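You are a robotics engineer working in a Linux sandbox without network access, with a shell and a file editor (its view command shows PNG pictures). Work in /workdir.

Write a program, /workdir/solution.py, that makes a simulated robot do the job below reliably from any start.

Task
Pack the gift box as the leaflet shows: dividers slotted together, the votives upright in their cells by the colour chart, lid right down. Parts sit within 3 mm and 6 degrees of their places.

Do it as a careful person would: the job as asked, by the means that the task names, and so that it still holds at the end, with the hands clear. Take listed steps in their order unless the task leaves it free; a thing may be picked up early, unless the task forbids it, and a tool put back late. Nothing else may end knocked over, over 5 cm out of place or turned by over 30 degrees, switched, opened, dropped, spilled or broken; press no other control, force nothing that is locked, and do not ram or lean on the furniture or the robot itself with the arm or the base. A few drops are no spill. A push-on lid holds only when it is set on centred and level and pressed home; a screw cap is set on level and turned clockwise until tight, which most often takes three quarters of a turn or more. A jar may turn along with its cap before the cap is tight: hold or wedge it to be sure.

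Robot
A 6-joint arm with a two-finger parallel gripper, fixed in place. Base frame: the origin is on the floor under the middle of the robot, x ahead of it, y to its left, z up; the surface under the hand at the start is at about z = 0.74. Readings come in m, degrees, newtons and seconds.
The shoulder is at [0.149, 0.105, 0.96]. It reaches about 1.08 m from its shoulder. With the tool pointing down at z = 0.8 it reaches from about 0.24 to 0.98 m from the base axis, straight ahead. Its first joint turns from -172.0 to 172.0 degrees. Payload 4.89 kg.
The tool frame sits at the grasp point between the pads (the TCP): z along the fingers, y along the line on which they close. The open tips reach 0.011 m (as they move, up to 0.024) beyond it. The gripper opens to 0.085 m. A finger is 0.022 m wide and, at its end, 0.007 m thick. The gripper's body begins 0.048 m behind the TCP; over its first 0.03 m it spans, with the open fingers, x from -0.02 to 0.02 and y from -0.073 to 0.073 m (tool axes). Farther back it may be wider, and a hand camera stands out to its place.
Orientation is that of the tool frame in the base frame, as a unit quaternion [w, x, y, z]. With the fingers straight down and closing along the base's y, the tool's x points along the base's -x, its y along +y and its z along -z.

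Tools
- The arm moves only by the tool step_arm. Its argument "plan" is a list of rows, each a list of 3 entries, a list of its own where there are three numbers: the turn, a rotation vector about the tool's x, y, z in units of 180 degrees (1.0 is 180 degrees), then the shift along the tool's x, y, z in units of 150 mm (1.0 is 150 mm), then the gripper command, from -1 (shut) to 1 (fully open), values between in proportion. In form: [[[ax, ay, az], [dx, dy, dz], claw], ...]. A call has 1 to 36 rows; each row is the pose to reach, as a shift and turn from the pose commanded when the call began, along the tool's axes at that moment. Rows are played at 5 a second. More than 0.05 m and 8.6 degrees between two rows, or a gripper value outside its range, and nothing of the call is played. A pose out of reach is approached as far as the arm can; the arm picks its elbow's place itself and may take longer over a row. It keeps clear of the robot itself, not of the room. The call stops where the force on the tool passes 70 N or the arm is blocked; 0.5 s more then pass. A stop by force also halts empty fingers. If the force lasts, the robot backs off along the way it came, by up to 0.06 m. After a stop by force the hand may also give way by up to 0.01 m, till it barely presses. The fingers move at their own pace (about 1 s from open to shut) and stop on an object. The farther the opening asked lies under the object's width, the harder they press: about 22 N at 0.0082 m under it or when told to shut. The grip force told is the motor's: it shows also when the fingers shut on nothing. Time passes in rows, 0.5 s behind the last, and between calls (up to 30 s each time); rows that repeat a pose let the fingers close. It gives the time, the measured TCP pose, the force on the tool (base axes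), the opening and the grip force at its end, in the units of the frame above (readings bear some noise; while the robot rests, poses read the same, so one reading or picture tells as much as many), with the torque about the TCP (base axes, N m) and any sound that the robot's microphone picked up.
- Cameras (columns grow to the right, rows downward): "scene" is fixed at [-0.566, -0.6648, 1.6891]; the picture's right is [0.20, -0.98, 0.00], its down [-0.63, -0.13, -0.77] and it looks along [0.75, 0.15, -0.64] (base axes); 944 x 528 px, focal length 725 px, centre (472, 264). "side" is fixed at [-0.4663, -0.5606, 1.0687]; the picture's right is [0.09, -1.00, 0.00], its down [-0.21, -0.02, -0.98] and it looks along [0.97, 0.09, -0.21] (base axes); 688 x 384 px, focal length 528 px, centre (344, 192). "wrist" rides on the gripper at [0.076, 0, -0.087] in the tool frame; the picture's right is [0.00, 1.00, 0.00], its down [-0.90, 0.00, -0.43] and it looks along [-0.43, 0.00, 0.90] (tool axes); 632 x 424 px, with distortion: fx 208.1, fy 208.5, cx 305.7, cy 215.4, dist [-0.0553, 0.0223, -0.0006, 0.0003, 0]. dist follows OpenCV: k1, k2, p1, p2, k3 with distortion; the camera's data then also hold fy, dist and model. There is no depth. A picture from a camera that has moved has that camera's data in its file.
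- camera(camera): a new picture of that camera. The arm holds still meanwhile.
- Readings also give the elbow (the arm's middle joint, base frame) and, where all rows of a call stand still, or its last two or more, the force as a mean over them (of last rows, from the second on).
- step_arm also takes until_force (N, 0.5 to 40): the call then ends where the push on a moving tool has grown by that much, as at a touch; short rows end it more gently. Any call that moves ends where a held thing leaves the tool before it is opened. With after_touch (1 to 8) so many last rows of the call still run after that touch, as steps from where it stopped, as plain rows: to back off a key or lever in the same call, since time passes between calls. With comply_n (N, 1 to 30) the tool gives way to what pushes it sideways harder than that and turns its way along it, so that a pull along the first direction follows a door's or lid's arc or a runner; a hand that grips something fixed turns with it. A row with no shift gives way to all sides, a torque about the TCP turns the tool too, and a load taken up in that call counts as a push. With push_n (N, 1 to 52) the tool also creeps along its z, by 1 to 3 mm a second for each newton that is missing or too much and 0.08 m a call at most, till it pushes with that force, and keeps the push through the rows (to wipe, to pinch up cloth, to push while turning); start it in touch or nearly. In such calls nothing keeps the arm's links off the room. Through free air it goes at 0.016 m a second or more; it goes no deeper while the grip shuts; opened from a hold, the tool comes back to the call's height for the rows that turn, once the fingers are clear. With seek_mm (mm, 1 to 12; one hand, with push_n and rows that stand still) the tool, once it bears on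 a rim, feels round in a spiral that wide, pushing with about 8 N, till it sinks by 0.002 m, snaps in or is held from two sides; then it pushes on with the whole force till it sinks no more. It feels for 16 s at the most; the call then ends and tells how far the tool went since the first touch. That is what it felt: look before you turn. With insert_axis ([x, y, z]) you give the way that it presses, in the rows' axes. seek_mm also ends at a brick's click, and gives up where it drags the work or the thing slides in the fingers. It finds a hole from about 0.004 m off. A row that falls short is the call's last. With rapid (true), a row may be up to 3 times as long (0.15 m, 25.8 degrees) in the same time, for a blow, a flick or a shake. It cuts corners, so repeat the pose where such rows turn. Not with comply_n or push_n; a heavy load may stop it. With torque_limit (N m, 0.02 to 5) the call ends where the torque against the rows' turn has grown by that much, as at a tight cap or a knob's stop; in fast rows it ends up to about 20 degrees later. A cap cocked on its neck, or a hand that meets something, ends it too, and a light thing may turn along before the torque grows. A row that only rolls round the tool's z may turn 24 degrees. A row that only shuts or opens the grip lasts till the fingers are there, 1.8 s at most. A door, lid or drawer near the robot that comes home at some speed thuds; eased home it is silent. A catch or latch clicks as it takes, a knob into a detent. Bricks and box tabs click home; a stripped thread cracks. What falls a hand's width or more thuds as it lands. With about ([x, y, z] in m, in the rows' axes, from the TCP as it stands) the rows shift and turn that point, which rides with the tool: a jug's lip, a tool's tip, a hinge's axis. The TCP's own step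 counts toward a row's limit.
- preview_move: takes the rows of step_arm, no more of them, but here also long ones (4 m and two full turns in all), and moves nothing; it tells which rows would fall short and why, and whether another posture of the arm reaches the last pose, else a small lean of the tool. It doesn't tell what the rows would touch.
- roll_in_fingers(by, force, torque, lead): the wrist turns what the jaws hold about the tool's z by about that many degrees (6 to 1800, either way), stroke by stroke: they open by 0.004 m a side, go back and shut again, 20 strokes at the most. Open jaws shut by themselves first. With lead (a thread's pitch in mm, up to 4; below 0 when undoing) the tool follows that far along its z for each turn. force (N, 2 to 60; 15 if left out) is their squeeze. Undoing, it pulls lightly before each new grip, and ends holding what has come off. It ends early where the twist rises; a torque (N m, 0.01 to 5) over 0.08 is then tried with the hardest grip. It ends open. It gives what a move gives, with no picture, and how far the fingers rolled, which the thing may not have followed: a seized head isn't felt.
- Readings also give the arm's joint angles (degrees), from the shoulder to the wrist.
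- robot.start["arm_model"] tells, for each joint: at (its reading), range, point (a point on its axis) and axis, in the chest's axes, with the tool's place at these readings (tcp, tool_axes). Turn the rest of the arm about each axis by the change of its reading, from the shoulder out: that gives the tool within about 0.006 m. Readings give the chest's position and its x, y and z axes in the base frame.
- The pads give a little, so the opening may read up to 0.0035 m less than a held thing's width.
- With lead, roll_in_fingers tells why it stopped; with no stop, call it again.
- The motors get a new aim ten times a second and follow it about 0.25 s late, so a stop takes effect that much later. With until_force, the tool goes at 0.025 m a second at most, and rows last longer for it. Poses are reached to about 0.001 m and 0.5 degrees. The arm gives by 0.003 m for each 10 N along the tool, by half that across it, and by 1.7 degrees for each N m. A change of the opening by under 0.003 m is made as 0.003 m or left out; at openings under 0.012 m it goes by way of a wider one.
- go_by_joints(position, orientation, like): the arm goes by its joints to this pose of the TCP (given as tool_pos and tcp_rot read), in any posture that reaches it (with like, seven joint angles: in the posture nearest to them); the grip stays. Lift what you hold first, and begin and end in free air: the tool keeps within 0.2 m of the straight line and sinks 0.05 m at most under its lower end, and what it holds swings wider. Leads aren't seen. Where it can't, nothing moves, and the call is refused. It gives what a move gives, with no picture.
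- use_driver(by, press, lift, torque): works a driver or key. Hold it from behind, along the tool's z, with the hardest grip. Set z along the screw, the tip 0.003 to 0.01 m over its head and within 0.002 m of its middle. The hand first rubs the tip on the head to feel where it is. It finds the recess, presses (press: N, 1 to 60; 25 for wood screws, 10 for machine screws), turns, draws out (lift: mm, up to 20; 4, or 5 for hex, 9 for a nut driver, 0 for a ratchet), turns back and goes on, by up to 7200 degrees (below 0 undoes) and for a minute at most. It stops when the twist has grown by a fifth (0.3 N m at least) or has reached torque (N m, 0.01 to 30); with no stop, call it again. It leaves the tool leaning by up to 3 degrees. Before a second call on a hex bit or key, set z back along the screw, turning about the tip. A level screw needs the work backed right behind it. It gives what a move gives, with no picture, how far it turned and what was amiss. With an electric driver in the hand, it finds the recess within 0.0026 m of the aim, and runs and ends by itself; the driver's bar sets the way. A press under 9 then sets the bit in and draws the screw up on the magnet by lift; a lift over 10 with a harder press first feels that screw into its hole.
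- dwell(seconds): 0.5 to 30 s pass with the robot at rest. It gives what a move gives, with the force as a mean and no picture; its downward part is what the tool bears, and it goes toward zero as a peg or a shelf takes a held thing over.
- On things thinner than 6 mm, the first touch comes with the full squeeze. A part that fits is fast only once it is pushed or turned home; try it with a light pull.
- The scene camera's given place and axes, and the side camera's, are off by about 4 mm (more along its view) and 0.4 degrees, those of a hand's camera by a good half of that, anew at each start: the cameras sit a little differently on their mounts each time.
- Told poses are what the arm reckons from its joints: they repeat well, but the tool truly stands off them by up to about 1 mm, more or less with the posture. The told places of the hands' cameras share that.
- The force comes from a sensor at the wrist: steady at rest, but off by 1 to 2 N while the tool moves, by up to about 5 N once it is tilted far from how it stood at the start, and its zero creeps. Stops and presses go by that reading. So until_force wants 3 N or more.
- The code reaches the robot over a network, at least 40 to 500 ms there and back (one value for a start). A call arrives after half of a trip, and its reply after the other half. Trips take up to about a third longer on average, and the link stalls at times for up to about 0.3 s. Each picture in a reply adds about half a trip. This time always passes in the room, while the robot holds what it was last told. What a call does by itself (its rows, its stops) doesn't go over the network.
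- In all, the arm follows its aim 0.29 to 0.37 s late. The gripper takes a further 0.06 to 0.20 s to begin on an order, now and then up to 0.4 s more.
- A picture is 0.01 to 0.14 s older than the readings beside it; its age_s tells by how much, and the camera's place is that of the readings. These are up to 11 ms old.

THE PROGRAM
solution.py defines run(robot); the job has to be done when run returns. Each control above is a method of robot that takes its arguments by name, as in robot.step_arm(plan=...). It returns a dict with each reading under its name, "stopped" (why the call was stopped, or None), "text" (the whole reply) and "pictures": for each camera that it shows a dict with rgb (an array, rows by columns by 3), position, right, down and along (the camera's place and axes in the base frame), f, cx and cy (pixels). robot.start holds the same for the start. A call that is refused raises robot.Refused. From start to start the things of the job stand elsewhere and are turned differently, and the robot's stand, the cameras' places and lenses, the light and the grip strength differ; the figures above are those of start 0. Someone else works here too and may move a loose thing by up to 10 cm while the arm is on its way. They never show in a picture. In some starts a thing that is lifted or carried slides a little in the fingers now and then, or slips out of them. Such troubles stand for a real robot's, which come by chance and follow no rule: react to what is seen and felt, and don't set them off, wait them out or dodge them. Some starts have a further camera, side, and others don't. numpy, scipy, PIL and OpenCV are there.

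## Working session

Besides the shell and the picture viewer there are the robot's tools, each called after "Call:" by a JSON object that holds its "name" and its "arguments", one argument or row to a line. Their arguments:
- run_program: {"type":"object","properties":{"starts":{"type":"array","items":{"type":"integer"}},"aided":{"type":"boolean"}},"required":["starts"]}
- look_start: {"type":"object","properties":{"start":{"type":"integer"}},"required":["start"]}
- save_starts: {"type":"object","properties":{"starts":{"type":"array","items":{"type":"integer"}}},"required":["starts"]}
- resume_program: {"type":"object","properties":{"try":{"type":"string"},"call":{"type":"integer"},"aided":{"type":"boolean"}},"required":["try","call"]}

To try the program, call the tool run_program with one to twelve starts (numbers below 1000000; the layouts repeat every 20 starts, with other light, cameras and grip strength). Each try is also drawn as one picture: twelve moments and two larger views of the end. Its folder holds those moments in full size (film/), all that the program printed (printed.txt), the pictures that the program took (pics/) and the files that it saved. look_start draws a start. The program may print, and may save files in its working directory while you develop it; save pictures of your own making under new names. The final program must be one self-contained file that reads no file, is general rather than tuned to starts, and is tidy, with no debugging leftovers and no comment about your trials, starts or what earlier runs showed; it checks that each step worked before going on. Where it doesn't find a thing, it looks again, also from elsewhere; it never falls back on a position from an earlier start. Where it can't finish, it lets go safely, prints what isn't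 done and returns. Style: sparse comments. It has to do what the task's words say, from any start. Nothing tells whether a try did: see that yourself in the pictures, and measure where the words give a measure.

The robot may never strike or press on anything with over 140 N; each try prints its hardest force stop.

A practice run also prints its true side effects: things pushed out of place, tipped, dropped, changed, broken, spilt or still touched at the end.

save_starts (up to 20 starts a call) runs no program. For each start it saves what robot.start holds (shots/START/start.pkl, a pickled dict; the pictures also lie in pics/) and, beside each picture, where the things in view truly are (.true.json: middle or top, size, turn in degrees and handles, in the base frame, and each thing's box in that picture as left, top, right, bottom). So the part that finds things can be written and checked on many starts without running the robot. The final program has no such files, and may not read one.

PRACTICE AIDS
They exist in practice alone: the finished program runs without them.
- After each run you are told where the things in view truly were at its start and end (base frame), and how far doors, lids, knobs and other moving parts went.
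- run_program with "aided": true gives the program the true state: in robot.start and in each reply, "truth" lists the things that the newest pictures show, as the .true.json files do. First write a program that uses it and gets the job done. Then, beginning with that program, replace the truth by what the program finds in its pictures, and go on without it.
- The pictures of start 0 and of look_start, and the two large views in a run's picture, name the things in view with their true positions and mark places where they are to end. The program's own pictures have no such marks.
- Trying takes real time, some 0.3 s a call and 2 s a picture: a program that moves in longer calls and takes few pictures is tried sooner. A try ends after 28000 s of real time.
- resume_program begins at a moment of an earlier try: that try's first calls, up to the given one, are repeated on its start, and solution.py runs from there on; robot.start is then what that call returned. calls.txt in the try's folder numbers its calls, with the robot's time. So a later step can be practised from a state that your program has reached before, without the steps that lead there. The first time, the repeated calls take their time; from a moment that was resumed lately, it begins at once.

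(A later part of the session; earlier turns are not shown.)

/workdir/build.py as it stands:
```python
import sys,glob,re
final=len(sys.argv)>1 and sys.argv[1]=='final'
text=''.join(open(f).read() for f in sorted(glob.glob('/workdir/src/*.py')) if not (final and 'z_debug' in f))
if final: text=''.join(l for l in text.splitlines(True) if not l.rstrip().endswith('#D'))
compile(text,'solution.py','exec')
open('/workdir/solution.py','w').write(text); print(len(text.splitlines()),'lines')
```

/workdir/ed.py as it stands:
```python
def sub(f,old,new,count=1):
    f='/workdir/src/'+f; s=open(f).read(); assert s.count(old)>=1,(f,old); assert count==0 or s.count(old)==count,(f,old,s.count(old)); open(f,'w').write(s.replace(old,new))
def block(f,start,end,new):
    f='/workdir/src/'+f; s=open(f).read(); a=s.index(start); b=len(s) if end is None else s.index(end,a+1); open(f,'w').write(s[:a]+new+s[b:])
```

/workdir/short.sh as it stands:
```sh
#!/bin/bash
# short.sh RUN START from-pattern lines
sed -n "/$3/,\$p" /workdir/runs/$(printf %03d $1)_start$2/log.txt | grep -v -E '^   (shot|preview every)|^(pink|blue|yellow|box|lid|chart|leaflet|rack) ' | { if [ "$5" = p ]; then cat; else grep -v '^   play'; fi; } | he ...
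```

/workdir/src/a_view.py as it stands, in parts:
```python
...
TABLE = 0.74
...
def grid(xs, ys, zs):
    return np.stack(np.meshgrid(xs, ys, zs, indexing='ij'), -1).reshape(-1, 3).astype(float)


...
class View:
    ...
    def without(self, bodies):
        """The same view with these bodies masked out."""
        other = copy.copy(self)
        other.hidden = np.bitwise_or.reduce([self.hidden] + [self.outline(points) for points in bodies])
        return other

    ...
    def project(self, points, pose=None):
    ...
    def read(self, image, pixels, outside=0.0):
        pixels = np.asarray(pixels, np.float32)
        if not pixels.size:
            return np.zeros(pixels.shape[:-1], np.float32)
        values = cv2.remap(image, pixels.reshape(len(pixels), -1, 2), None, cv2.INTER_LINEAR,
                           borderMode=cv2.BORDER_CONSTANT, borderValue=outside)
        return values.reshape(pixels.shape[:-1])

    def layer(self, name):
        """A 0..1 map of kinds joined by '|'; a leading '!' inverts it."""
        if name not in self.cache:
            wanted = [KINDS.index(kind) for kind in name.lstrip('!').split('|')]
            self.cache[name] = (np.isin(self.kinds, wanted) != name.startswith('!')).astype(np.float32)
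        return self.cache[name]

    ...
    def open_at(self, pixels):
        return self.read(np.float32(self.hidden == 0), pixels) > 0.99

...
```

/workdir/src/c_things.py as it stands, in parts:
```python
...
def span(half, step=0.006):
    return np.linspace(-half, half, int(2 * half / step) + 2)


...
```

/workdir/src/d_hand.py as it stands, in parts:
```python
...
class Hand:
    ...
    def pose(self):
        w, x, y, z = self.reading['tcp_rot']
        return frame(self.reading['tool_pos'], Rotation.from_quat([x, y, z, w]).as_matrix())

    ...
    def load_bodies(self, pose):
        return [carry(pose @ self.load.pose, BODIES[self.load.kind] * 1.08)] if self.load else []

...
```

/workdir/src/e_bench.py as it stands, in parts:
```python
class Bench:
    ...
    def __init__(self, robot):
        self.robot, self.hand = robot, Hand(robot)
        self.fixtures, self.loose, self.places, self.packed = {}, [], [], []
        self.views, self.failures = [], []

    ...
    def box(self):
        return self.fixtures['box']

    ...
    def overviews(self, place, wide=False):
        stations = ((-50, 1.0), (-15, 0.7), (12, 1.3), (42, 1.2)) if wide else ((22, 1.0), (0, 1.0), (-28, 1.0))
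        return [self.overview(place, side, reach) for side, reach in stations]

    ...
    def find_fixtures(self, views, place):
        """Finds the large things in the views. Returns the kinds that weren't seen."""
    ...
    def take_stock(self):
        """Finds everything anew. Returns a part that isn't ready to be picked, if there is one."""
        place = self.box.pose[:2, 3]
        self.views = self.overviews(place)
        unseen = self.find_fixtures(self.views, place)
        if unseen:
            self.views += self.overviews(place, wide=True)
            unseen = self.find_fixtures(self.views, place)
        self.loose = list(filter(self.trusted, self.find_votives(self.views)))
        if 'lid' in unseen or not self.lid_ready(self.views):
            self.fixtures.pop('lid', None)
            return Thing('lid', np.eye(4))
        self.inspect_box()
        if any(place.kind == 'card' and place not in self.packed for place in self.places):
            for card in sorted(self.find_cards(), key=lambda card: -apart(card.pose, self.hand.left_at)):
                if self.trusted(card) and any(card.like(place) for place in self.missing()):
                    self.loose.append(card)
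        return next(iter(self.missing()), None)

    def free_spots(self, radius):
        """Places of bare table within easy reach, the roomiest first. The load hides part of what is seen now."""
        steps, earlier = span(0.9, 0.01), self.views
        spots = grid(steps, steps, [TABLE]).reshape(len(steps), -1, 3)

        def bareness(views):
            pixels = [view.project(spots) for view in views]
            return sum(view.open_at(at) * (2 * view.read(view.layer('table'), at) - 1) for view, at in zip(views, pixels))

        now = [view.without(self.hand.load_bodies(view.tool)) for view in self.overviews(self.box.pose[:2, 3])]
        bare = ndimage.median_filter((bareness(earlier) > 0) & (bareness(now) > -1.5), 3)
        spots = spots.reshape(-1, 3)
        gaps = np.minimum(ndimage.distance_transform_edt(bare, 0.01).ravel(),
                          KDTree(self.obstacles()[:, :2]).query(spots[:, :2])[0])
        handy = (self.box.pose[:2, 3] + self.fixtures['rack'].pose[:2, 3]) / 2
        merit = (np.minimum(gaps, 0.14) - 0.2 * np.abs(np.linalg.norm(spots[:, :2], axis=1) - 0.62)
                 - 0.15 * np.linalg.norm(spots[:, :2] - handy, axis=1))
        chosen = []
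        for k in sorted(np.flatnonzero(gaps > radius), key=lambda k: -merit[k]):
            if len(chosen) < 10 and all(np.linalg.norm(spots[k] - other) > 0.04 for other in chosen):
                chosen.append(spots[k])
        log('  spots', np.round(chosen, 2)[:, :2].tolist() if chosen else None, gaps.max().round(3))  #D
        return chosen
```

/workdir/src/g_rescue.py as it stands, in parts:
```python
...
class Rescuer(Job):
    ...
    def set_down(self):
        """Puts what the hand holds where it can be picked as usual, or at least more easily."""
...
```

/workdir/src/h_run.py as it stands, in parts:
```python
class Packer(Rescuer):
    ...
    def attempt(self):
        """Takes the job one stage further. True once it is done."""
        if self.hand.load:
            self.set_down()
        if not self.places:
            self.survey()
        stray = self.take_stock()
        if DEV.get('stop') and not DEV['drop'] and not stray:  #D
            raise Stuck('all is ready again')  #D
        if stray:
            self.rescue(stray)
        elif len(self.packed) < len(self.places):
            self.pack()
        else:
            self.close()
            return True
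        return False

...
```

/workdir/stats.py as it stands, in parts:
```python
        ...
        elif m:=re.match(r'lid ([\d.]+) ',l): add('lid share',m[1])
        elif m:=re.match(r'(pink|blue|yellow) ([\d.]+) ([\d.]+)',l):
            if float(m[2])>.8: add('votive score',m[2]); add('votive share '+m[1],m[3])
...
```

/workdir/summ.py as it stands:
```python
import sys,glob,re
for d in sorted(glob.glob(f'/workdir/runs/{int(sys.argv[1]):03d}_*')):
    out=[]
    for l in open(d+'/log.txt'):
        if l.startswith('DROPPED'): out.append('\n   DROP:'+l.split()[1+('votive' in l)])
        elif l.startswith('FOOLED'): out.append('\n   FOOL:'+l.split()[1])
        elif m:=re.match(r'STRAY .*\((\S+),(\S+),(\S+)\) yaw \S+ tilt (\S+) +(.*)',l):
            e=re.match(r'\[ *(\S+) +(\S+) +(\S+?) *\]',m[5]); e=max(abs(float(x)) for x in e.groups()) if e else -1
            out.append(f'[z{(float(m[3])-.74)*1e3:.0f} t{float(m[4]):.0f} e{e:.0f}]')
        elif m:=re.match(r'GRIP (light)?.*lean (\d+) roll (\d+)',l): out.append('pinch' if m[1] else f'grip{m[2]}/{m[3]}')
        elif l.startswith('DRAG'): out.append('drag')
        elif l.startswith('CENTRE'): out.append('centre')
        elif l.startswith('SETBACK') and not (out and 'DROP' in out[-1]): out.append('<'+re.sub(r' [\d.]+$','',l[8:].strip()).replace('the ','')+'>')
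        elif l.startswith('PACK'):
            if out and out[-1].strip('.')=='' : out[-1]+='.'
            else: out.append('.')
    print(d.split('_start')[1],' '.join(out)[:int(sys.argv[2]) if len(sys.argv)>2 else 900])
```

```bash
cd /workdir && ls runs/029_start60 | head -20; ./short.sh 29 60 'DROPPED' 42; echo ------; ./short.sh 29 62 'SETBACK' 75 n 150 | grep -v -E 'option|spots|slots|flat|stray dens|refit|  slot'
```

```text
calls.txt
film
film.png
log.txt
pics
plays.pkl
printed.txt
shots.pkl
solution.py
stray102.pkl
stray166.pkl
stray50.pkl
stray72.pkl
DROPPED pink votive 0.59 210.6
SETBACK the pink votive slipped out of the fingers
  refit box 0.96 shift [0.1 0.3 0.6] 0.39 #37 [truth-est [-1.  -0.5 -0.6] yaw -0.4 tilt 0]
PACK pink votive
  sight pink votive 0.72 [-0.4  0.1  0. ] 0.0 #38 [truth-est [-1.  -0.6  0. ] yaw 0.0 tilt 0]
  sight pink votive 0.59 [ 0.1 -0.5  0. ] 0.0 #39 [truth-est [-1.1 -0.2  0. ] yaw 0.0 tilt 0]
SETBACK the pink votive is not where it was 233.4
  refit box 0.95 shift [-0.2 -0.1  0.7] 0.37 #43 [truth-est [-0.8 -0.4 -0.7] yaw -0.4 tilt 0]
PACK pink votive
  sight pink votive 0.72 [-0.2 -0.2  0. ] 0.0 #44 [truth-est [-1.  -0.4  0. ] yaw 0.0 tilt 0]
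  sight pink votive 0.53 [ 0. -0.  0.] 0.0 #45 [truth-est [-1.  -0.4  0. ] yaw 0.0 tilt 0]
SETBACK the pink votive is not where it was 256.4
  refit box 0.96 shift [0.1 0.1 0.4] 0.38 #49 [truth-est [-0.9 -0.6 -0.4] yaw -0.4 tilt 0]
  stray density 0.6 0.399 -0.477
  stray density 0.6 0.394 -0.479
  ends [0.88, 0.47]
STRAY pink votive (0.3941,-0.4791,0.7393) yaw 107.23 tilt 1.0  [-0.4 -0.2  0.7] yaw 0.0 tilt 0]
  option 2.32 (0.3948,-0.4785,0.7933) yaw 32.23 tilt 179.0 -85 0.0068
GRIP  3.0 0.058 [-0.    -0.     0.054] lean 1 roll 0
  grip 0.0382 31.1
  spots [[0.65, -0.08], [0.68, -0.05], [0.61, -0.09], [0.72, -0.02], [0.66, -0.12], [0.3, -0.47], [0.57, -0.34], [0.76, 0.0], [0.43, -0.25], [0.64, -0.04]] 0.14
  option 0.0 (0.6514,-0.0845,0.7940) yaw 105.00 tilt 180.0 -56 0.0528
  down [ 1.2 -0.9  0.2] [-0.3, 0.4, 2.0] (0.6514,-0.0845,0.7940) yaw 105.00 tilt 180.0
  refit box 1.0 shift [0.2 0.1 0.6] 0.46 #65 [truth-est [-1.1 -0.6 -0.6] yaw -0.5 tilt 0]
PACK pink votive
  sight pink votive 1.0 [-0.   0.8  0. ] 0.0 #66 [truth-est [-0.8 -0.7  0. ] yaw 0.0 tilt 0]
  sight pink votive 0.87 [-0.  -0.1  0. ] 0.0 #67 [truth-est [-0.7 -0.6  0. ] yaw 0.0 tilt 0]
  grip 0.0382 32.0
DROPPED pink votive 0.8 353.1
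SETBACK the pink votive slipped out of the fingers
  refit box 1.0 shift [ 0.1 -0.1  0.3] 0.44 #71 [truth-est [-1.2 -0.5 -0.3] yaw -0.4 tilt 0]
  stray density 0.8 0.427 -0.428
  stray density 0.77 0.426 -0.427
  ends [0.95, 0.64]
STRAY pink votive (0.4302,-0.4454,0.7717) yaw 35.11 tilt 49.5  [-1.  -0.2 -0.9] yaw 0.0 tilt 48]
  option 2.16 (0.4222,-0.4137,0.8115) yaw 104.55 tilt 170.5 -19 0.0134
GRIP  2.4 0.058 [-0.005 -0.008  0.051] lean 9 roll 0
  grip 0.0385 31.6
  spots [[0.33, -0.5], [0.29, -0.45], [0.37, -0.53], [0.57, -0.34], [0.43, -0.26], [0.61, -0.38], [0.58, -0.1], [0.78, 0.02], [0.61, -0.13], [0.39, -0.29]] 0.14
  option -1.0 (0.3286,-0.5100,0.7907) yaw 60.00 tilt 140.0 -51 0.0229
  down [0.4 0.7 1.8] [-1.1, -0.4, 0.1] (0.3286,-0.5100,0.7907) yaw 60.00 tilt 140.0
  refit box 1.0 shift [-0.3  0.   0.5] 0.46 #87
------
GRIP light 2.67 0.046 [0.    0.02  0.015] lean 14 roll 0
  grip 0.03 5.4
DRAG [-0.01   0.017  0.   ]
  short [0.  0.3 3.1] [0.4, -0.1, 0.9]
DRAG [-0.01   0.017  0.   ]
  short [-0.1  0.1  3.3] [0.5, -0.7, 0.5]
DRAG [-0.005  0.019  0.   ]
  short [0.4 0.2 3.1] [0.3, 0.6, 1.0]
DRAG [-0.01   0.017  0.   ]
  short [ 0.2 -0.4  3.5] [0.4, 0.0, 0.7]
```

```bash
cd /workdir && grep -n -E '^(SETBACK|STRAY|GRIP|DRAG|  grip|  short|  down|  option)' runs/029_start62/log.txt | head -32 | cut -c1-170; awk '/^DRAG/{c++} c==1' runs/029_start62/log.txt | grep -E 'play|shot' | head -9 | cut -c1-200; cat show.py
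```

```text
75:  grip 0.0025 28.3
108:  grip 0.0025 28.6
141:  grip 0.0025 27.9
174:  grip 0.0025 28.6
177:SETBACK the divider (slots down) slipped out of the fingers 178.7
232:STRAY divider (slots down) (0.6229,-0.2574,0.7731) yaw 173.32 tilt 99.9  [-0.2  0.7 -0.6] yaw -0.3 tilt 82]
233:  option 1.43 (0.6281,-0.2396,0.7902) yaw 173.32 tilt 165.7 28 0.0036
235:GRIP light 2.67 0.046 [0.    0.02  0.015] lean 14 roll 0
243:  grip 0.03 5.4
247:  option 2.12 (0.7801,-0.0620,0.8251) yaw -85.58 tilt 180.0 111 0.0845
250:SETBACK the divider (slots down) slipped out of the fingers 233.3
305:STRAY divider (slots down) (0.7333,-0.0718,0.7413) yaw -86.88 tilt 90.0  [-0.3  1.  -0.3] yaw -0.1 tilt 90]
306:  option 0.0 (0.7483,-0.0710,0.7645) yaw -176.88 tilt 180.0 21 0.0084
308:DRAG [-0.01   0.017  0.   ]
312:  short [0.  0.3 3.1] [0.4, -0.1, 0.9]
370:STRAY divider (slots down) (0.7246,-0.0551,0.7413) yaw -86.76 tilt 90.0  [-0.6  0.2 -0.3] yaw -0.2 tilt 90]
371:  option 0.0 (0.7396,-0.0542,0.7645) yaw -176.76 tilt 180.0 19 0.0155
373:DRAG [-0.01   0.017  0.   ]
377:  short [-0.1  0.1  3.3] [0.5, -0.7, 0.5]
435:STRAY divider (slots down) (0.7172,-0.0401,0.7413) yaw 92.55 tilt 90.0  [-0.2  0.5 -0.3] yaw 0.5 tilt 90]
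436:  option 0.0 (0.7322,-0.0395,0.7645) yaw -177.45 tilt 180.0 18 0.0205
438:DRAG [-0.005  0.019  0.   ]
442:  short [0.4 0.2 3.1] [0.3, 0.6, 1.0]
500:STRAY divider (slots down) (0.7134,-0.0217,0.7413) yaw -88.52 tilt 90.0  [-0.4  0.3 -0.3] yaw 0.5 tilt 90]
501:  option 0.0 (0.7284,-0.0213,0.7645) yaw -178.52 tilt 180.0 15 0.023
503:DRAG [-0.01   0.017  0.   ]
507:  short [ 0.2 -0.4  3.5] [0.4, 0.0, 0.7]
565:STRAY divider (slots down) (0.7045,-0.0053,0.7413) yaw -88.64 tilt 90.0  [-0.5  0.9 -0.3] yaw -0.4 tilt 90]
566:  option 0.39 (0.7205,-0.0449,0.7616) yaw 91.36 tilt 180.0 -73 0.0016
568:GRIP light 1.89 0.037 [ 0.04  -0.02   0.015] lean 0 roll 0
572:  short [-0.1 -0.1  1.3] [-0.1, 0.3, 0.3]
577:  grip 0.03 6.2
   play 8 {} 273.2 (0.7486,-0.0710,0.8112) yaw -176.68 tilt 179.7 miss [ 0.3 -0.  -0.3] 0.33 [0.2, -0.1, 0.2] 0.0405 
   play 4 {} 274.8 (0.7473,-0.0716,0.7867) yaw -177.25 tilt 179.7 miss [-1.  -0.6  0.2] 0.5 [0.0, -0.2, -0.2] 0.0405 
   play 6 {'until_force': 3.5} 276.9 (0.7483,-0.0707,0.7646) yaw -176.68 tilt 179.7 miss [0.  0.3 3.1] 0.33 [0.4, -0.1, 0.9] 0.0405 stopped in row 6: the force on the tool changed by as much as was as
   play 9 {'push_n': 3} 279.5 (0.7387,-0.0537,0.7647) yaw -176.68 tilt 179.6 miss [ 0.4 -0.3  0.1] 0.23 [1.2, -2.1, 4.3] 0.0409 
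   shot 55
   play 4 {} 281.4 (0.7381,-0.0533,0.8132) yaw -176.68 tilt 179.7 miss [-0.6  0.4 -1.5] 0.23 [0.1, -0.1, -0.8] 0.0405 
   play 11 {} 284.4 (0.5967,-0.0920,1.0903) yaw 171.17 tilt 179.8 miss [-0.1 -0.6  0.3] 0.26 [0.5, 0.0, -0.3] 0.0851 
   shot 56
   play 9 {} 287.3 (0.5195,-0.3086,1.0889) yaw 149.40 tilt 179.8 miss [ 0.4 -0.3 -1.1] 0.19 [0.3, 0.2, -0.2] 0.0851 
from lib import *
S=shots(sys.argv[1]); idx=[int(a) for a in sys.argv[2:]]
sc=1.4 if len(idx)<=4 else 1
sheet([draw(view_of(S[i]),scale=sc,text=f"#{i} t={S[i]['t']}") for i in idx],2 if len(idx)<=4 else 3)
```

```bash
cd /workdir && sed -n 243,250p runs/029_start62/log.txt | cut -c1-220; grep -n 'shot' runs/029_start62/log.txt | sed -n 42,48p; python3 show.py 29.62 43 44 55 63 71 79
```

```text
  grip 0.03 5.4
   play 7 {} 227.6 (0.6291,-0.2310,0.8393) yaw 173.09 tilt 165.7 miss [ 0.   0.  -0.3] 0.24 [-0.3, 0.6, -1.4] 0.03 
   shot 43
   play 4 {} 229.4 (0.6296,-0.2288,0.8562) yaw 173.09 tilt 165.7 miss [ 0.3 -0.7  0.1] 0.12 [-0.2, 0.5, -1.3] 0.03 
  option 2.12 (0.7801,-0.0620,0.8251) yaw -85.58 tilt 180.0 111 0.0845
   preview every row is in reach
   play 16 {} 233.3 (0.7796,-0.0612,0.8854) yaw -85.54 tilt 179.8 miss [-0.5  0.8  0.3] 0.23 [0.6, -0.4, 0.1] 0.0279 stopped in row 16: the held thing left the tool; the commanded pose is
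SETBACK the divider (slots down) slipped out of the fingers 233.3
239:   shot 41
241:   shot 42
245:   shot 43
252:   shot 44
254:   shot 45
256:   shot 46
276:   shot 47
```

View /workdir/pics/a.png

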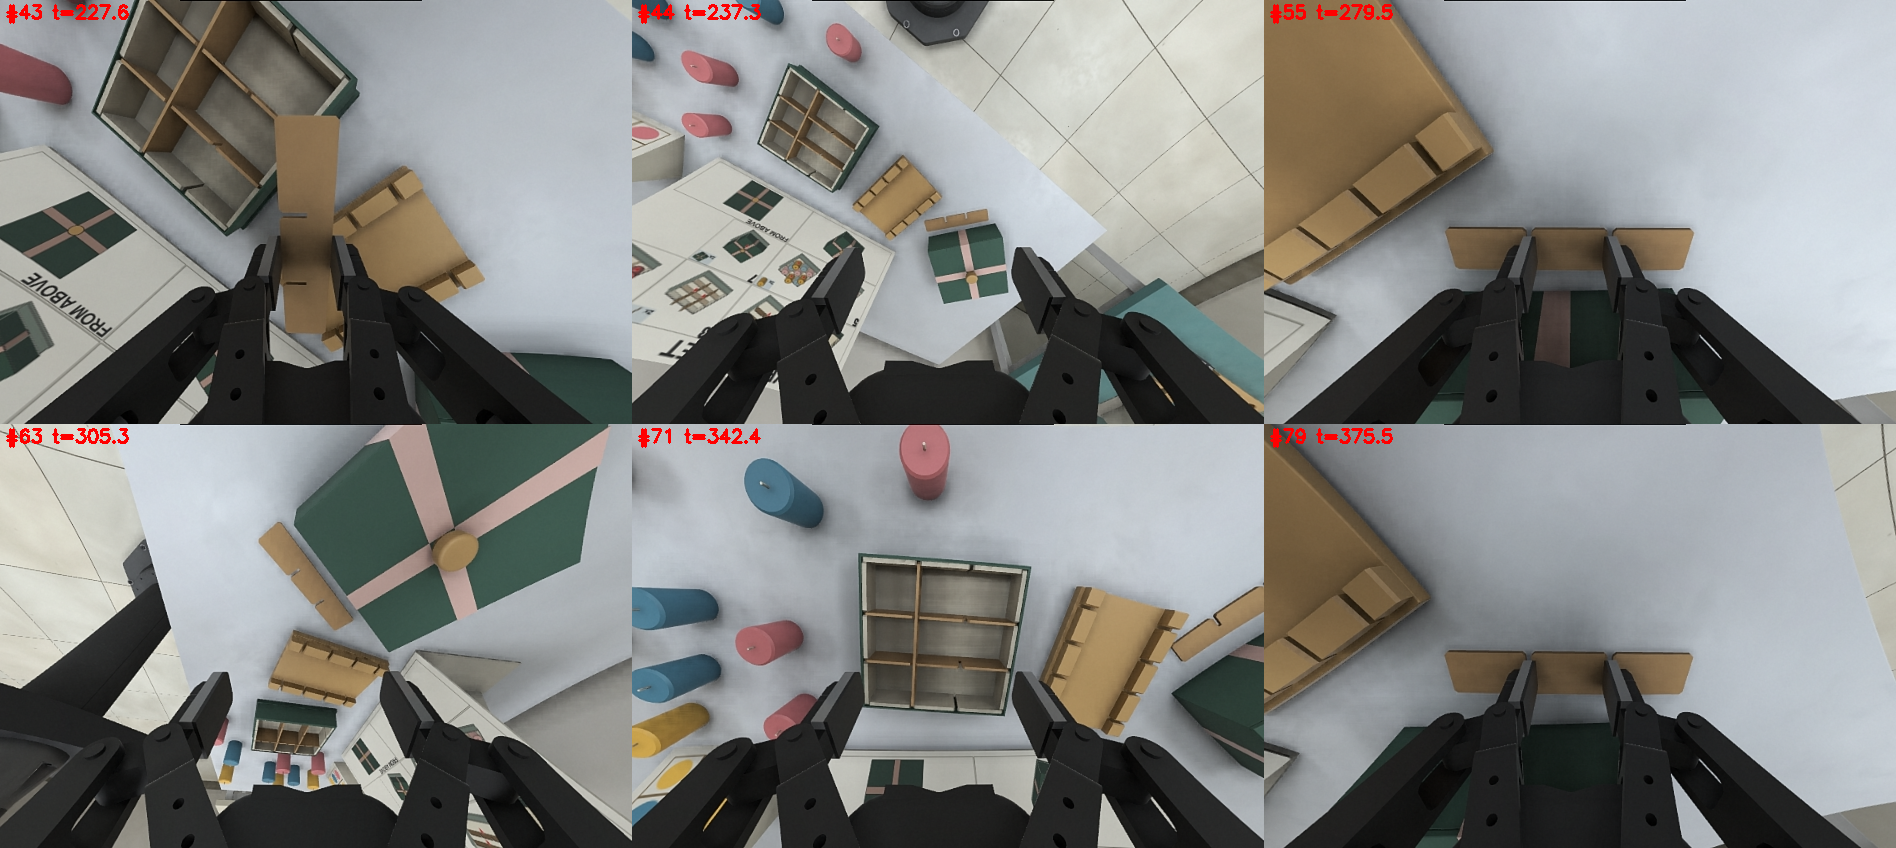

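```bash
cd /workdir && echo '{"fool": [["rack",null,0.3],["box","card",0.5],["box","votive",0.3],["box",null,0.2],["box","lid",1]]}' > dev.json
```

```text
(no output)
```

Call:
{"name": "run_program", "arguments": {
  "starts": [66,67,68,69,70],
  "aided": true
}}

```text
start 66: the program ran to its end; ended at 453 s after 272 calls; force stops 0; side effects: none; picture: runs/030_start66/film.png
truly, at the start (base frame, m): gift box middle [0.505, -0.424, 0.76], turned 64.0 degrees; card divider middle [0.65, -0.224, 0.767], turned -152.0 degrees; card divider middle [0.669, -0.26, 0.767], turned -152.0 degrees; card divider middle [0.688, -0.295, 0.767], turned -152.0 degrees; card divider middle [0.707, -0.33, 0.767], turned -152.0 degrees; votive middle [0.314, -0.46, 0.768], turned -20.0 degrees; votive middle [0.441, -0.568, 0.768], turned 55.0 degrees; votive middle [0.484, -0.62, 0.768], turned -48.0 degrees; votive middle [0.237, -0.505, 0.768], turned 142.0 degrees; votive middle [0.375, -0.524, 0.768], turned 75.0 degrees; votive middle [0.427, -0.739, 0.768], turned -103.0 degrees; votive middle [0.233, -0.599, 0.768], turned 148.0 degrees; votive middle [0.242, -0.731, 0.768], turned 166.0 degrees; votive middle [0.353, -0.692, 0.768], turned 90.0 degrees; gift lid middle [0.858, -0.113, 0.782], turned -99.0 degrees
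truly, at the end (base frame, m): gift box middle [0.505, -0.424, 0.76], turned 64.0 degrees; card divider middle [0.526, -0.435, 0.763], turned 64.0 degrees; card divider middle [0.675, -0.395, 0.781], turned 118.0 degrees; card divider middle [0.688, -0.295, 0.767], turned -152.0 degrees; card divider middle [0.706, -0.329, 0.767], turned -152.0 degrees; votive middle [0.314, -0.46, 0.768], turned -20.0 degrees; votive middle [0.441, -0.568, 0.768], turned 55.0 degrees; votive middle [0.484, -0.62, 0.768], turned -48.0 degrees; votive middle [0.237, -0.505, 0.768], turned 142.0 degrees; votive middle [0.375, -0.524, 0.768], turned 75.0 degrees; votive middle [0.427, -0.739, 0.768], turned -103.0 degrees; votive middle [0.233, -0.599, 0.768], turned 148.0 degrees; votive middle [0.242, -0.731, 0.768], turned 166.0 degrees; votive middle [0.353, -0.692, 0.768], turned 90.0 degrees; gift lid middle [0.858, -0.113, 0.782], turned -99.0 degrees; leaflet middle [0.728, -0.594, 0.873], turned -131.0 degrees
Giving up after too many setbacks. Not in place: .

start 67: the program ran to its end; ended at 661 s after 395 calls; force stops 0; side effects: none; picture: runs/030_start67/film.png
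truly, at the start (base frame, m): gift box middle [0.587, -0.408, 0.76], turned -133.0 degrees; card divider middle [0.692, -0.235, 0.767], turned -147.0 degrees; card divider middle [0.714, -0.268, 0.767], turned -147.0 degrees; card divider middle [0.736, -0.302, 0.767], turned -147.0 degrees; card divider middle [0.758, -0.335, 0.767], turned -147.0 degrees; votive middle [0.424, -0.36, 0.768], turned -87.0 degrees; votive middle [0.408, -0.458, 0.768], turned -26.0 degrees; votive middle [0.536, -0.546, 0.768], turned -55.0 degrees; votive middle [0.308, -0.507, 0.768], turned -31.0 degrees; votive middle [0.403, -0.574, 0.768], turned 115.0 degrees; votive middle [0.486, -0.63, 0.768], turned -161.0 degrees; votive middle [0.233, -0.68, 0.768], turned 128.0 degrees; votive middle [0.342, -0.661, 0.768], turned -176.0 degrees; votive middle [0.403, -0.73, 0.768], turned 132.0 degrees; gift lid middle [0.96, -0.189, 0.782], turned -132.0 degrees; divider rack middle [0.725, -0.285, 0.751], turned -147.0 degrees
truly, at the end (base frame, m): gift box middle [0.586, -0.411, 0.76], turned -134.0 degrees; card divider middle [0.604, -0.428, 0.763], turned 46.0 degrees; card divider middle [0.569, -0.395, 0.763], turned 46.0 degrees; card divider middle [0.57, -0.428, 0.763], turned 136.0 degrees; card divider middle [0.604, -0.394, 0.763], turned 136.0 degrees; votive middle [0.587, -0.413, 0.776], turned -117.0 degrees; votive middle [0.586, -0.345, 0.776], turned 34.0 degrees; votive middle [0.588, -0.48, 0.776], turned -85.0 degrees; votive middle [0.554, -0.447, 0.776], turned -52.0 degrees; votive middle [0.552, -0.38, 0.776], turned 55.0 degrees; votive middle [0.654, -0.409, 0.776], turned -100.0 degrees; votive middle [0.519, -0.414, 0.776], turned 128.0 degrees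; votive middle [0.621, -0.446, 0.776], turned 169.0 degrees; votive middle [0.619, -0.377, 0.776], turned -149.0 degrees; gift lid middle [0.586, -0.411, 0.79], turned -134.0 degrees; divider rack middle [0.725, -0.285, 0.751], turned -147.0 degrees
The box is packed and its lid is down.

start 68: the program ran to its end; ended at 609 s after 382 calls; force stops 0; side effects: none; picture: runs/030_start68/film.png
truly, at the start (base frame, m): gift box middle [0.354, -0.313, 0.76], turned -2.0 degrees; card divider middle [0.465, -0.115, 0.767], turned -127.0 degrees; card divider middle [0.497, -0.139, 0.767], turned -127.0 degrees; card divider middle [0.529, -0.163, 0.767], turned -127.0 degrees; card divider middle [0.561, -0.187, 0.767], turned -127.0 degrees; votive middle [0.202, -0.376, 0.768], turned 47.0 degrees; votive middle [0.241, -0.461, 0.768], turned -165.0 degrees; votive middle [0.309, -0.507, 0.768], turned 4.0 degrees; votive middle [0.141, -0.414, 0.768], turned -168.0 degrees; votive middle [0.25, -0.577, 0.768], turned -116.0 degrees; votive middle [0.332, -0.626, 0.768], turned 21.0 degrees; votive middle [0.177, -0.514, 0.768], turned 10.0 degrees; votive middle [0.084, -0.476, 0.768], turned 59.0 degrees; votive middle [0.122, -0.552, 0.768], turned 134.0 degrees; gift lid middle [0.775, -0.075, 0.782], turned 142.0 degrees; colour chart middle [0.29, -0.767, 0.809], turned -139.0 degrees
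truly, at the end (base frame, m): gift box middle [0.355, -0.312, 0.76], turned -1.0 degrees; card divider middle [0.378, -0.313, 0.763], turned 89.0 degrees; card divider middle [0.33, -0.311, 0.763], turned 89.0 degrees; card divider middle [0.354, -0.336, 0.763], turned 179.0 degrees; card divider middle [0.354, -0.288, 0.763], turned 179.0 degrees; votive middle [0.309, -0.264, 0.776], turned 139.0 degrees; votive middle [0.401, -0.361, 0.776], turned -135.0 degrees; votive middle [0.355, -0.312, 0.776], turned 34.0 degrees; votive middle [0.404, -0.267, 0.776], turned -138.0 degrees; votive middle [0.355, -0.36, 0.776], turned -86.0 degrees; votive middle [0.308, -0.311, 0.776], turned 51.0 degrees; votive middle [0.402, -0.313, 0.776], turned 55.0 degrees; votive middle [0.356, -0.265, 0.776], turned 103.0 degrees; votive middle [0.306, -0.36, 0.776], turned 179.0 degrees; gift lid middle [0.354, -0.312, 0.79], turned 88.0 degrees; divider rack middle [0.512, -0.15, 0.751], turned -126.0 degrees
The box is packed and its lid is down.

start 69: the program ran to its end; ended at 651 s after 381 calls; force stops 0; side effects: none; picture: runs/030_start69/film.png
truly, at the start (base frame, m): gift box middle [0.445, -0.329, 0.76], turned 63.0 degrees; card divider middle [0.508, -0.097, 0.767], turned -141.0 degrees; card divider middle [0.533, -0.128, 0.767], turned -141.0 degrees; card divider middle [0.558, -0.159, 0.767], turned -141.0 degrees; card divider middle [0.583, -0.19, 0.767], turned -141.0 degrees; votive middle [0.298, -0.411, 0.768], turned -122.0 degrees; votive middle [0.366, -0.476, 0.768], turned -10.0 degrees; votive middle [0.436, -0.568, 0.768], turned -110.0 degrees; votive middle [0.233, -0.462, 0.768], turned 80.0 degrees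; votive middle [0.272, -0.585, 0.768], turned -116.0 degrees; votive middle [0.35, -0.626, 0.768], turned 82.0 degrees; votive middle [0.14, -0.542, 0.768], turned 94.0 degrees; votive middle [0.202, -0.683, 0.768], turned 41.0 degrees; votive middle [0.286, -0.695, 0.768], turned -49.0 degrees; gift lid middle [0.822, -0.074, 0.782], turned 134.0 degrees; divider rack middle [0.545, -0.143, 0.751], turned -141.0 degrees
truly, at the end (base frame, m): gift box middle [0.442, -0.332, 0.76], turned 63.0 degrees; card divider middle [0.464, -0.343, 0.763], turned 63.0 degrees; card divider middle [0.421, -0.321, 0.763], turned 63.0 degrees; card divider middle [0.432, -0.354, 0.763], turned 153.0 degrees; card divider middle [0.453, -0.31, 0.763], turned 153.0 degrees; votive middle [0.442, -0.332, 0.776], turned -122.0 degrees; votive middle [0.463, -0.397, 0.776], turned -10.0 degrees; votive middle [0.421, -0.269, 0.776], turned -128.0 degrees; votive middle [0.506, -0.312, 0.776], turned 79.0 degrees; votive middle [0.42, -0.375, 0.776], turned -117.0 degrees; votive middle [0.399, -0.312, 0.776], turned 95.0 degrees; votive middle [0.485, -0.353, 0.776], turned 108.0 degrees; votive middle [0.379, -0.354, 0.776], turned 56.0 degrees; votive middle [0.463, -0.29, 0.776], turned -34.0 degrees; gift lid middle [0.442, -0.332, 0.79], turned 153.0 degrees; divider rack middle [0.546, -0.144, 0.751], turned -141.0 degrees
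The box is packed and its lid is down.

start 70: the program ran to its end; ended at 759 s after 396 calls; force stops 0; side effects: none; picture: runs/030_start70/film.png
truly, at the start (base frame, m): gift box middle [0.448, -0.226, 0.76], turned -157.0 degrees; card divider middle [0.65, -0.082, 0.767], turned -144.0 degrees; card divider middle [0.674, -0.114, 0.767], turned -144.0 degrees; card divider middle [0.697, -0.146, 0.767], turned -144.0 degrees; card divider middle [0.721, -0.178, 0.767], turned -144.0 degrees; votive middle [0.267, -0.327, 0.768], turned -114.0 degrees; votive middle [0.372, -0.363, 0.768], turned 53.0 degrees; votive middle [0.517, -0.402, 0.768], turned 56.0 degrees; votive middle [0.221, -0.403, 0.768], turned -173.0 degrees; votive middle [0.326, -0.466, 0.768], turned 84.0 degrees; votive middle [0.421, -0.436, 0.768], turned 90.0 degrees; votive middle [0.157, -0.497, 0.768], turned 64.0 degrees; votive middle [0.258, -0.538, 0.768], turned 148.0 degrees; votive middle [0.239, -0.615, 0.768], turned -174.0 degrees; gift lid middle [0.848, 0.049, 0.782], turned 175.0 degrees; divider rack middle [0.685, -0.13, 0.751], turned -144.0 degrees
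truly, at the end (base frame, m): gift box middle [0.447, -0.227, 0.76], turned -156.0 degrees; card divider middle [0.457, -0.249, 0.763], turned -156.0 degrees; card divider middle [0.437, -0.206, 0.763], turned -156.0 degrees; card divider middle [0.426, -0.237, 0.763], turned 114.0 degrees; card divider middle [0.469, -0.217, 0.763], turned 114.0 degrees; votive middle [0.471, -0.165, 0.776], turned -68.0 degrees; votive middle [0.423, -0.29, 0.776], turned 113.0 degrees; votive middle [0.448, -0.227, 0.776], turned 86.0 degrees; votive middle [0.428, -0.185, 0.776], turned -127.0 degrees; votive middle [0.405, -0.248, 0.776], turned 129.0 degrees; votive middle [0.511, -0.252, 0.776], turned 120.0 degrees; votive middle [0.491, -0.209, 0.776], turned 101.0 degrees; votive middle [0.467, -0.271, 0.776], turned 154.0 degrees; votive middle [0.385, -0.203, 0.776], turned -114.0 degrees; gift lid middle [0.447, -0.228, 0.79], turned 114.0 degrees; divider rack middle [0.685, -0.13, 0.751], turned -143.0 degrees
The box is packed and its lid is down.
```

```bash
cd /workdir && python3 summ.py 30
```

```text
66 .. 
   FOOL:rack 
   FOOL:box <box is not where it was> <rack is not where it was> <rack is not where it was> <rack is not where it was> <rack is not where it was> <rack is not where it was> <rack is not where it was> <rack is not where it was> <rack is not where it was> <rack is not where it was> <rack is not where it was> <rack is not where it was> <rack is not where it was> <rack is not where it was> <rack is not where it was> <rack is not where it was> <rack is not where it was> <rack is not where it was> <rack is not where it was> <rack is not where it was> <rack is not where it was> <rack is not where it was> <rack is not where it was> <rack is not where it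 was> <rack is not where it was> <rack is not where it was> <rack is not where it was> <rack is not where it was> <rack is not where it was> <rack is not where it was>
67 
   FOOL:rack <rack is not where it was> . 
   FOOL:box <box is not where it was> ......... 
   FOOL:box <box is not where it was> 
   FOOL:box ...... 
   FOOL:box <box is not where it was> .
68 
   FOOL:rack <rack is not where it was> ... 
   FOOL:box <box is not where it was> ... 
   FOOL:box <box is not where it was> 
   FOOL:box .......... 
   FOOL:box <box is not where it was> .
69 
   FOOL:rack ... 
   FOOL:box <box is not where it was> ..... 
   FOOL:box <box is not where it was> 
   FOOL:box .... <blue votive is not where it was> ..... 
   FOOL:box <box is not where it was> .
70 
   FOOL:rack . 
   FOOL:box <box is not where it was> ........... 
   FOOL:box <box is not where it was> .. 
   FOOL:box <box is not where it was> ... 
   FOOL:box <box is not where it was> .
```

```bash
cd /workdir && cat runs/0{1,2}*/log.txt 2>/dev/null | grep -a '^SETBACK' | sed -E 's/ [0-9.]+$//; s/(pink|blue|yellow) //; s/ \(slots [a-z]+\)//' | sort | uniq -c | sort -rn | head -20
cat > /tmp/e.py <<'E'
from ed import *
block('e_bench','    def free_spots(self, radius):',"        spots = spots.reshape(-1, 3)\n",'''    def free_spots(self, radius):
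        """Places of bare table within easy reach, the roomiest first."""
        steps = span(0.9, 0.01)
        spots = grid(steps, steps, [TABLE]).reshape(len(steps), -1, 3)

        def bareness(views):
            pixels = [view.project(spots) for view in views]
            return sum(view.open_at(at) * (2 * view.read(view.layer('table'), at) - 1) for view, at in zip(views, pixels))

        bare = ndimage.median_filter((bareness(self.views) > 0) & (bareness(self.later_views) > -1.5), 3)
        spots = spots.reshape(-1, 3)
''')
E
cat ed.py
```

```text
     75 SETBACK the divider slipped out of the fingers
     65 SETBACK the lid is not where it was
     36 SETBACK the divider was not found
     35 SETBACK the votive slipped out of the fingers
     31 SETBACK the divider did not go down
     19 SETBACK the fingers touched something
     18 SETBACK there is no room to take hold of the divider
     13 SETBACK there is no room to take hold of the votive
     13 SETBACK the rack is not where it was
     13 SETBACK the lid slipped out of the fingers
     11 SETBACK the grip missed the divider
     10 SETBACK the votive is not where it was
      8 SETBACK row 1 steps farther than a row can; nothing moved
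      6 SETBACK a votive does not sit right
      2 SETBACK the views of the box do not agree
      1 SETBACK the votive does not sit right
      1 SETBACK the box is not where it was
def sub(f,old,new,count=1):
    f='/workdir/src/'+f; s=open(f).read(); assert s.count(old)>=1,(f,old); assert count==0 or s.count(old)==count,(f,old,s.count(old)); open(f,'w').write(s.replace(old,new))
def block(f,start,end,new):
    f='/workdir/src/'+f; s=open(f).read(); a=s.index(start); b=len(s) if end is None else s.index(end,a+1); open(f,'w').write(s[:a]+new+s[b:])
```

```bash
cd /workdir && cat > /tmp/e.py <<'E'
from ed import *
block('e_bench.py','    def free_spots(self, radius):',"        spots = spots.reshape(-1, 3)\n",'''    def look_past_load(self):
        """Finds the large things anew, as far as what the hand holds lets them be seen."""
        place = self.box.pose[:2, 3]
        self.later_views = [view.without(self.hand.load_bodies(view.tool)) for view in self.overviews(place)]
        self.find_fixtures(self.later_views, place)

    def free_spots(self, radius):
        """Places of bare table within easy reach, the roomiest first."""
        steps = span(0.9, 0.01)
        spots = grid(steps, steps, [TABLE]).reshape(len(steps), -1, 3)

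        def bareness(views):
            pixels = [view.project(spots) for view in views]
            return sum(view.open_at(at) * (2 * view.read(view.layer('table'), at) - 1) for view, at in zip(views, pixels))

        bare = ndimage.median_filter((bareness(self.views) > 0) & (bareness(self.later_views) > -1.5), 3)
''')
sub('e_bench.py',"self.views, self.failures = [], []","self.views, self.later_views, self.failures = [], [], []")
sub('e_bench.py',"        self.views = self.overviews(place)\n","        self.views, self.later_views = self.overviews(place), []\n")
sub('h_run.py',"        if self.hand.load:\n            self.set_down()","        if self.hand.load:\n            self.look_past_load()\n            self.set_down()")
E
PYTHONPATH=. python3 /tmp/e.py && python3 build.py && echo '{"fool": [["rack","card",1],["box","card",1],["lid","votive",0.3],["box","votive",0.5],["box","lid",1]]}' > dev.json
```

```text
1787 lines
```

Call:
{"name": "run_program", "arguments": {
  "starts": [66,71,72],
  "aided": true
}}

```text
start 66: the program ran to its end; ended at 791 s after 397 calls; force stops 0; side effects: none; picture: runs/031_start66/film.png
truly, at the start (base frame, m): gift box middle [0.505, -0.424, 0.76], turned 64.0 degrees; card divider middle [0.65, -0.224, 0.767], turned -152.0 degrees; card divider middle [0.669, -0.26, 0.767], turned -152.0 degrees; card divider middle [0.688, -0.295, 0.767], turned -152.0 degrees; card divider middle [0.707, -0.33, 0.767], turned -152.0 degrees; votive middle [0.314, -0.46, 0.768], turned -20.0 degrees; votive middle [0.441, -0.568, 0.768], turned 55.0 degrees; votive middle [0.484, -0.62, 0.768], turned -48.0 degrees; votive middle [0.237, -0.505, 0.768], turned 142.0 degrees; votive middle [0.375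, -0.524, 0.768], turned 75.0 degrees; votive middle [0.427, -0.739, 0.768], turned -103.0 degrees; votive middle [0.233, -0.599, 0.768], turned 148.0 degrees; votive middle [0.242, -0.731, 0.768], turned 166.0 degrees; votive middle [0.353, -0.692, 0.768], turned 90.0 degrees; gift lid middle [0.858, -0.113, 0.782], turned -99.0 degrees
truly, at the end (base frame, m): gift box middle [0.506, -0.426, 0.76], turned 65.0 degrees; card divider middle [0.527, -0.436, 0.763], turned 65.0 degrees; card divider middle [0.484, -0.415, 0.763], turned 65.0 degrees; card divider middle [0.495, -0.447, 0.763], turned 155.0 degrees; card divider middle [0.516, -0.404, 0.763], turned 155.0 degrees; votive middle [0.505, -0.427, 0.776], turned -20.0 degrees; votive middle [0.528, -0.489, 0.776], turned 55.0 degrees; votive middle [0.483, -0.363, 0.776], turned -103.0 degrees; votive middle [0.485, -0.47, 0.776], turned 142.0 degrees; votive middle [0.57, -0.403, 0.776], turned 75.0 degrees; votive middle [0.463, -0.406, 0.776], turned -103.0 degrees; votive middle [0.526, -0.383, 0.776], turned 163.0 degrees; votive middle [0.443, -0.45, 0.776], turned -179.0 degrees; votive middle [0.549, -0.446, 0.776], turned 90.0 degrees; gift lid middle [0.506, -0.425, 0.79], turned -115.0 degrees; leaflet middle [0.728, -0.594, 0.873], turned -131.0 degrees
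The box is packed and its lid is down.

start 71: the program ran to its end; ended at 646 s after 371 calls; force stops 0; side effects: none; picture: runs/031_start71/film.png
truly, at the start (base frame, m): gift box middle [0.606, -0.364, 0.76], turned -54.0 degrees; card divider middle [0.692, -0.189, 0.767], turned -135.0 degrees; card divider middle [0.72, -0.217, 0.767], turned -135.0 degrees; card divider middle [0.748, -0.245, 0.767], turned -135.0 degrees; card divider middle [0.777, -0.274, 0.767], turned -135.0 degrees; votive middle [0.381, -0.357, 0.768], turned -134.0 degrees; votive middle [0.46, -0.495, 0.768], turned -156.0 degrees; votive middle [0.594, -0.551, 0.768], turned -75.0 degrees; votive middle [0.338, -0.444, 0.768], turned 43.0 degrees; votive middle [0.391, -0.528, 0.768], turned -165.0 degrees; votive middle [0.48, -0.629, 0.768], turned -32.0 degrees; votive middle [0.288, -0.529, 0.768], turned -24.0 degrees; votive middle [0.313, -0.605, 0.768], turned -132.0 degrees; votive middle [0.39, -0.677, 0.768], turned -62.0 degrees; gift lid middle [0.891, 0.037, 0.782], turned -61.0 degrees; colour chart middle [0.525, -0.777, 0.809], turned -118.0 degrees
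truly, at the end (base frame, m): gift box middle [0.609, -0.365, 0.76], turned -55.0 degrees; card divider middle [0.623, -0.385, 0.763], turned -145.0 degrees; card divider middle [0.595, -0.345, 0.763], turned -145.0 degrees; card divider middle [0.59, -0.379, 0.763], turned 125.0 degrees; card divider middle [0.629, -0.351, 0.763], turned 125.0 degrees; votive middle [0.621, -0.298, 0.776], turned -89.0 degrees; votive middle [0.61, -0.365, 0.776], turned -111.0 degrees; votive middle [0.599, -0.431, 0.776], turned -30.0 degrees; votive middle [0.571, -0.392, 0.776], turned 103.0 degrees; votive middle [0.677, -0.377, 0.776], turned -106.0 degrees; votive middle [0.583, -0.326, 0.776], turned 67.0 degrees; votive middle [0.638, -0.403, 0.776], turned 36.0 degrees; votive middle [0.649, -0.337, 0.776], turned -72.0 degrees; votive middle [0.544, -0.354, 0.776], turned -2.0 degrees; gift lid middle [0.61, -0.365, 0.79], turned -145.0 degrees; divider rack middle [0.735, -0.232, 0.751], turned -135.0 degrees
The box is packed and its lid is down.

start 72: the program ran to its end; ended at 670 s after 380 calls; force stops 0; side effects: none; picture: runs/031_start72/film.png
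truly, at the start (base frame, m): gift box middle [0.416, -0.363, 0.76], turned 139.0 degrees; card divider middle [0.48, -0.169, 0.767], turned -129.0 degrees; card divider middle [0.511, -0.194, 0.767], turned -129.0 degrees; card divider middle [0.542, -0.219, 0.767], turned -129.0 degrees; card divider middle [0.573, -0.245, 0.767], turned -129.0 degrees; votive middle [0.233, -0.438, 0.768], turned 86.0 degrees; votive middle [0.358, -0.499, 0.768], turned 134.0 degrees; votive middle [0.357, -0.594, 0.768], turned 18.0 degrees; votive middle [0.201, -0.349, 0.768], turned -26.0 degrees; votive middle [0.149, -0.481, 0.768], turned 24.0 degrees; votive middle [0.291, -0.54, 0.768], turned 32.0 degrees; votive middle [0.034, -0.614, 0.768], turned -20.0 degrees; votive middle [0.201, -0.529, 0.768], turned 16.0 degrees; votive middle [0.285, -0.709, 0.768], turned -148.0 degrees; gift lid middle [0.769, -0.1, 0.782], turned -95.0 degrees
truly, at the end (base frame, m): gift box middle [0.416, -0.365, 0.76], turned 139.0 degrees; card divider middle [0.434, -0.381, 0.763], turned 49.0 degrees; card divider middle [0.398, -0.349, 0.763], turned 49.0 degrees; card divider middle [0.4, -0.383, 0.763], turned 139.0 degrees; card divider middle [0.432, -0.347, 0.763], turned 139.0 degrees; votive middle [0.416, -0.365, 0.776], turned 72.0 degrees; votive middle [0.421, -0.432, 0.776], turned 119.0 degrees; votive middle [0.412, -0.298, 0.776], turned 3.0 degrees; votive middle [0.485, -0.361, 0.776], turned -41.0 degrees; votive middle [0.381, -0.334, 0.776], turned 24.0 degrees; votive middle [0.386, -0.401, 0.776], turned 17.0 degrees; votive middle [0.349, -0.37, 0.776], turned -6.0 degrees; votive middle [0.452, -0.397, 0.776], turned 15.0 degrees; votive middle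 [0.448, -0.329, 0.776], turned 164.0 degrees; gift lid middle [0.416, -0.365, 0.79], turned -131.0 degrees; divider rack middle [0.527, -0.207, 0.751], turned -130.0 degrees
The box is packed and its lid is down.
```

```bash
cd /workdir && python3 summ.py 31
```

```text
66 . 
   FOOL:rack . 
   FOOL:box <box is not where it was> . <divider (slots up) slipped out of fingers> ..... 
   FOOL:lid . 
   FOOL:box <box is not where it was> ........ 
   FOOL:box <box is not where it was> .
71 . 
   FOOL:rack . 
   FOOL:box <box is not where it was> ...... 
   FOOL:lid ... 
   FOOL:box <box is not where it was> ..... 
   FOOL:box <box is not where it was> .
72 . 
   FOOL:rack . 
   FOOL:box <box is not where it was> ...... 
   FOOL:lid ..... 
   FOOL:box <box is not where it was> ... 
   FOOL:box <box is not where it was> .
```

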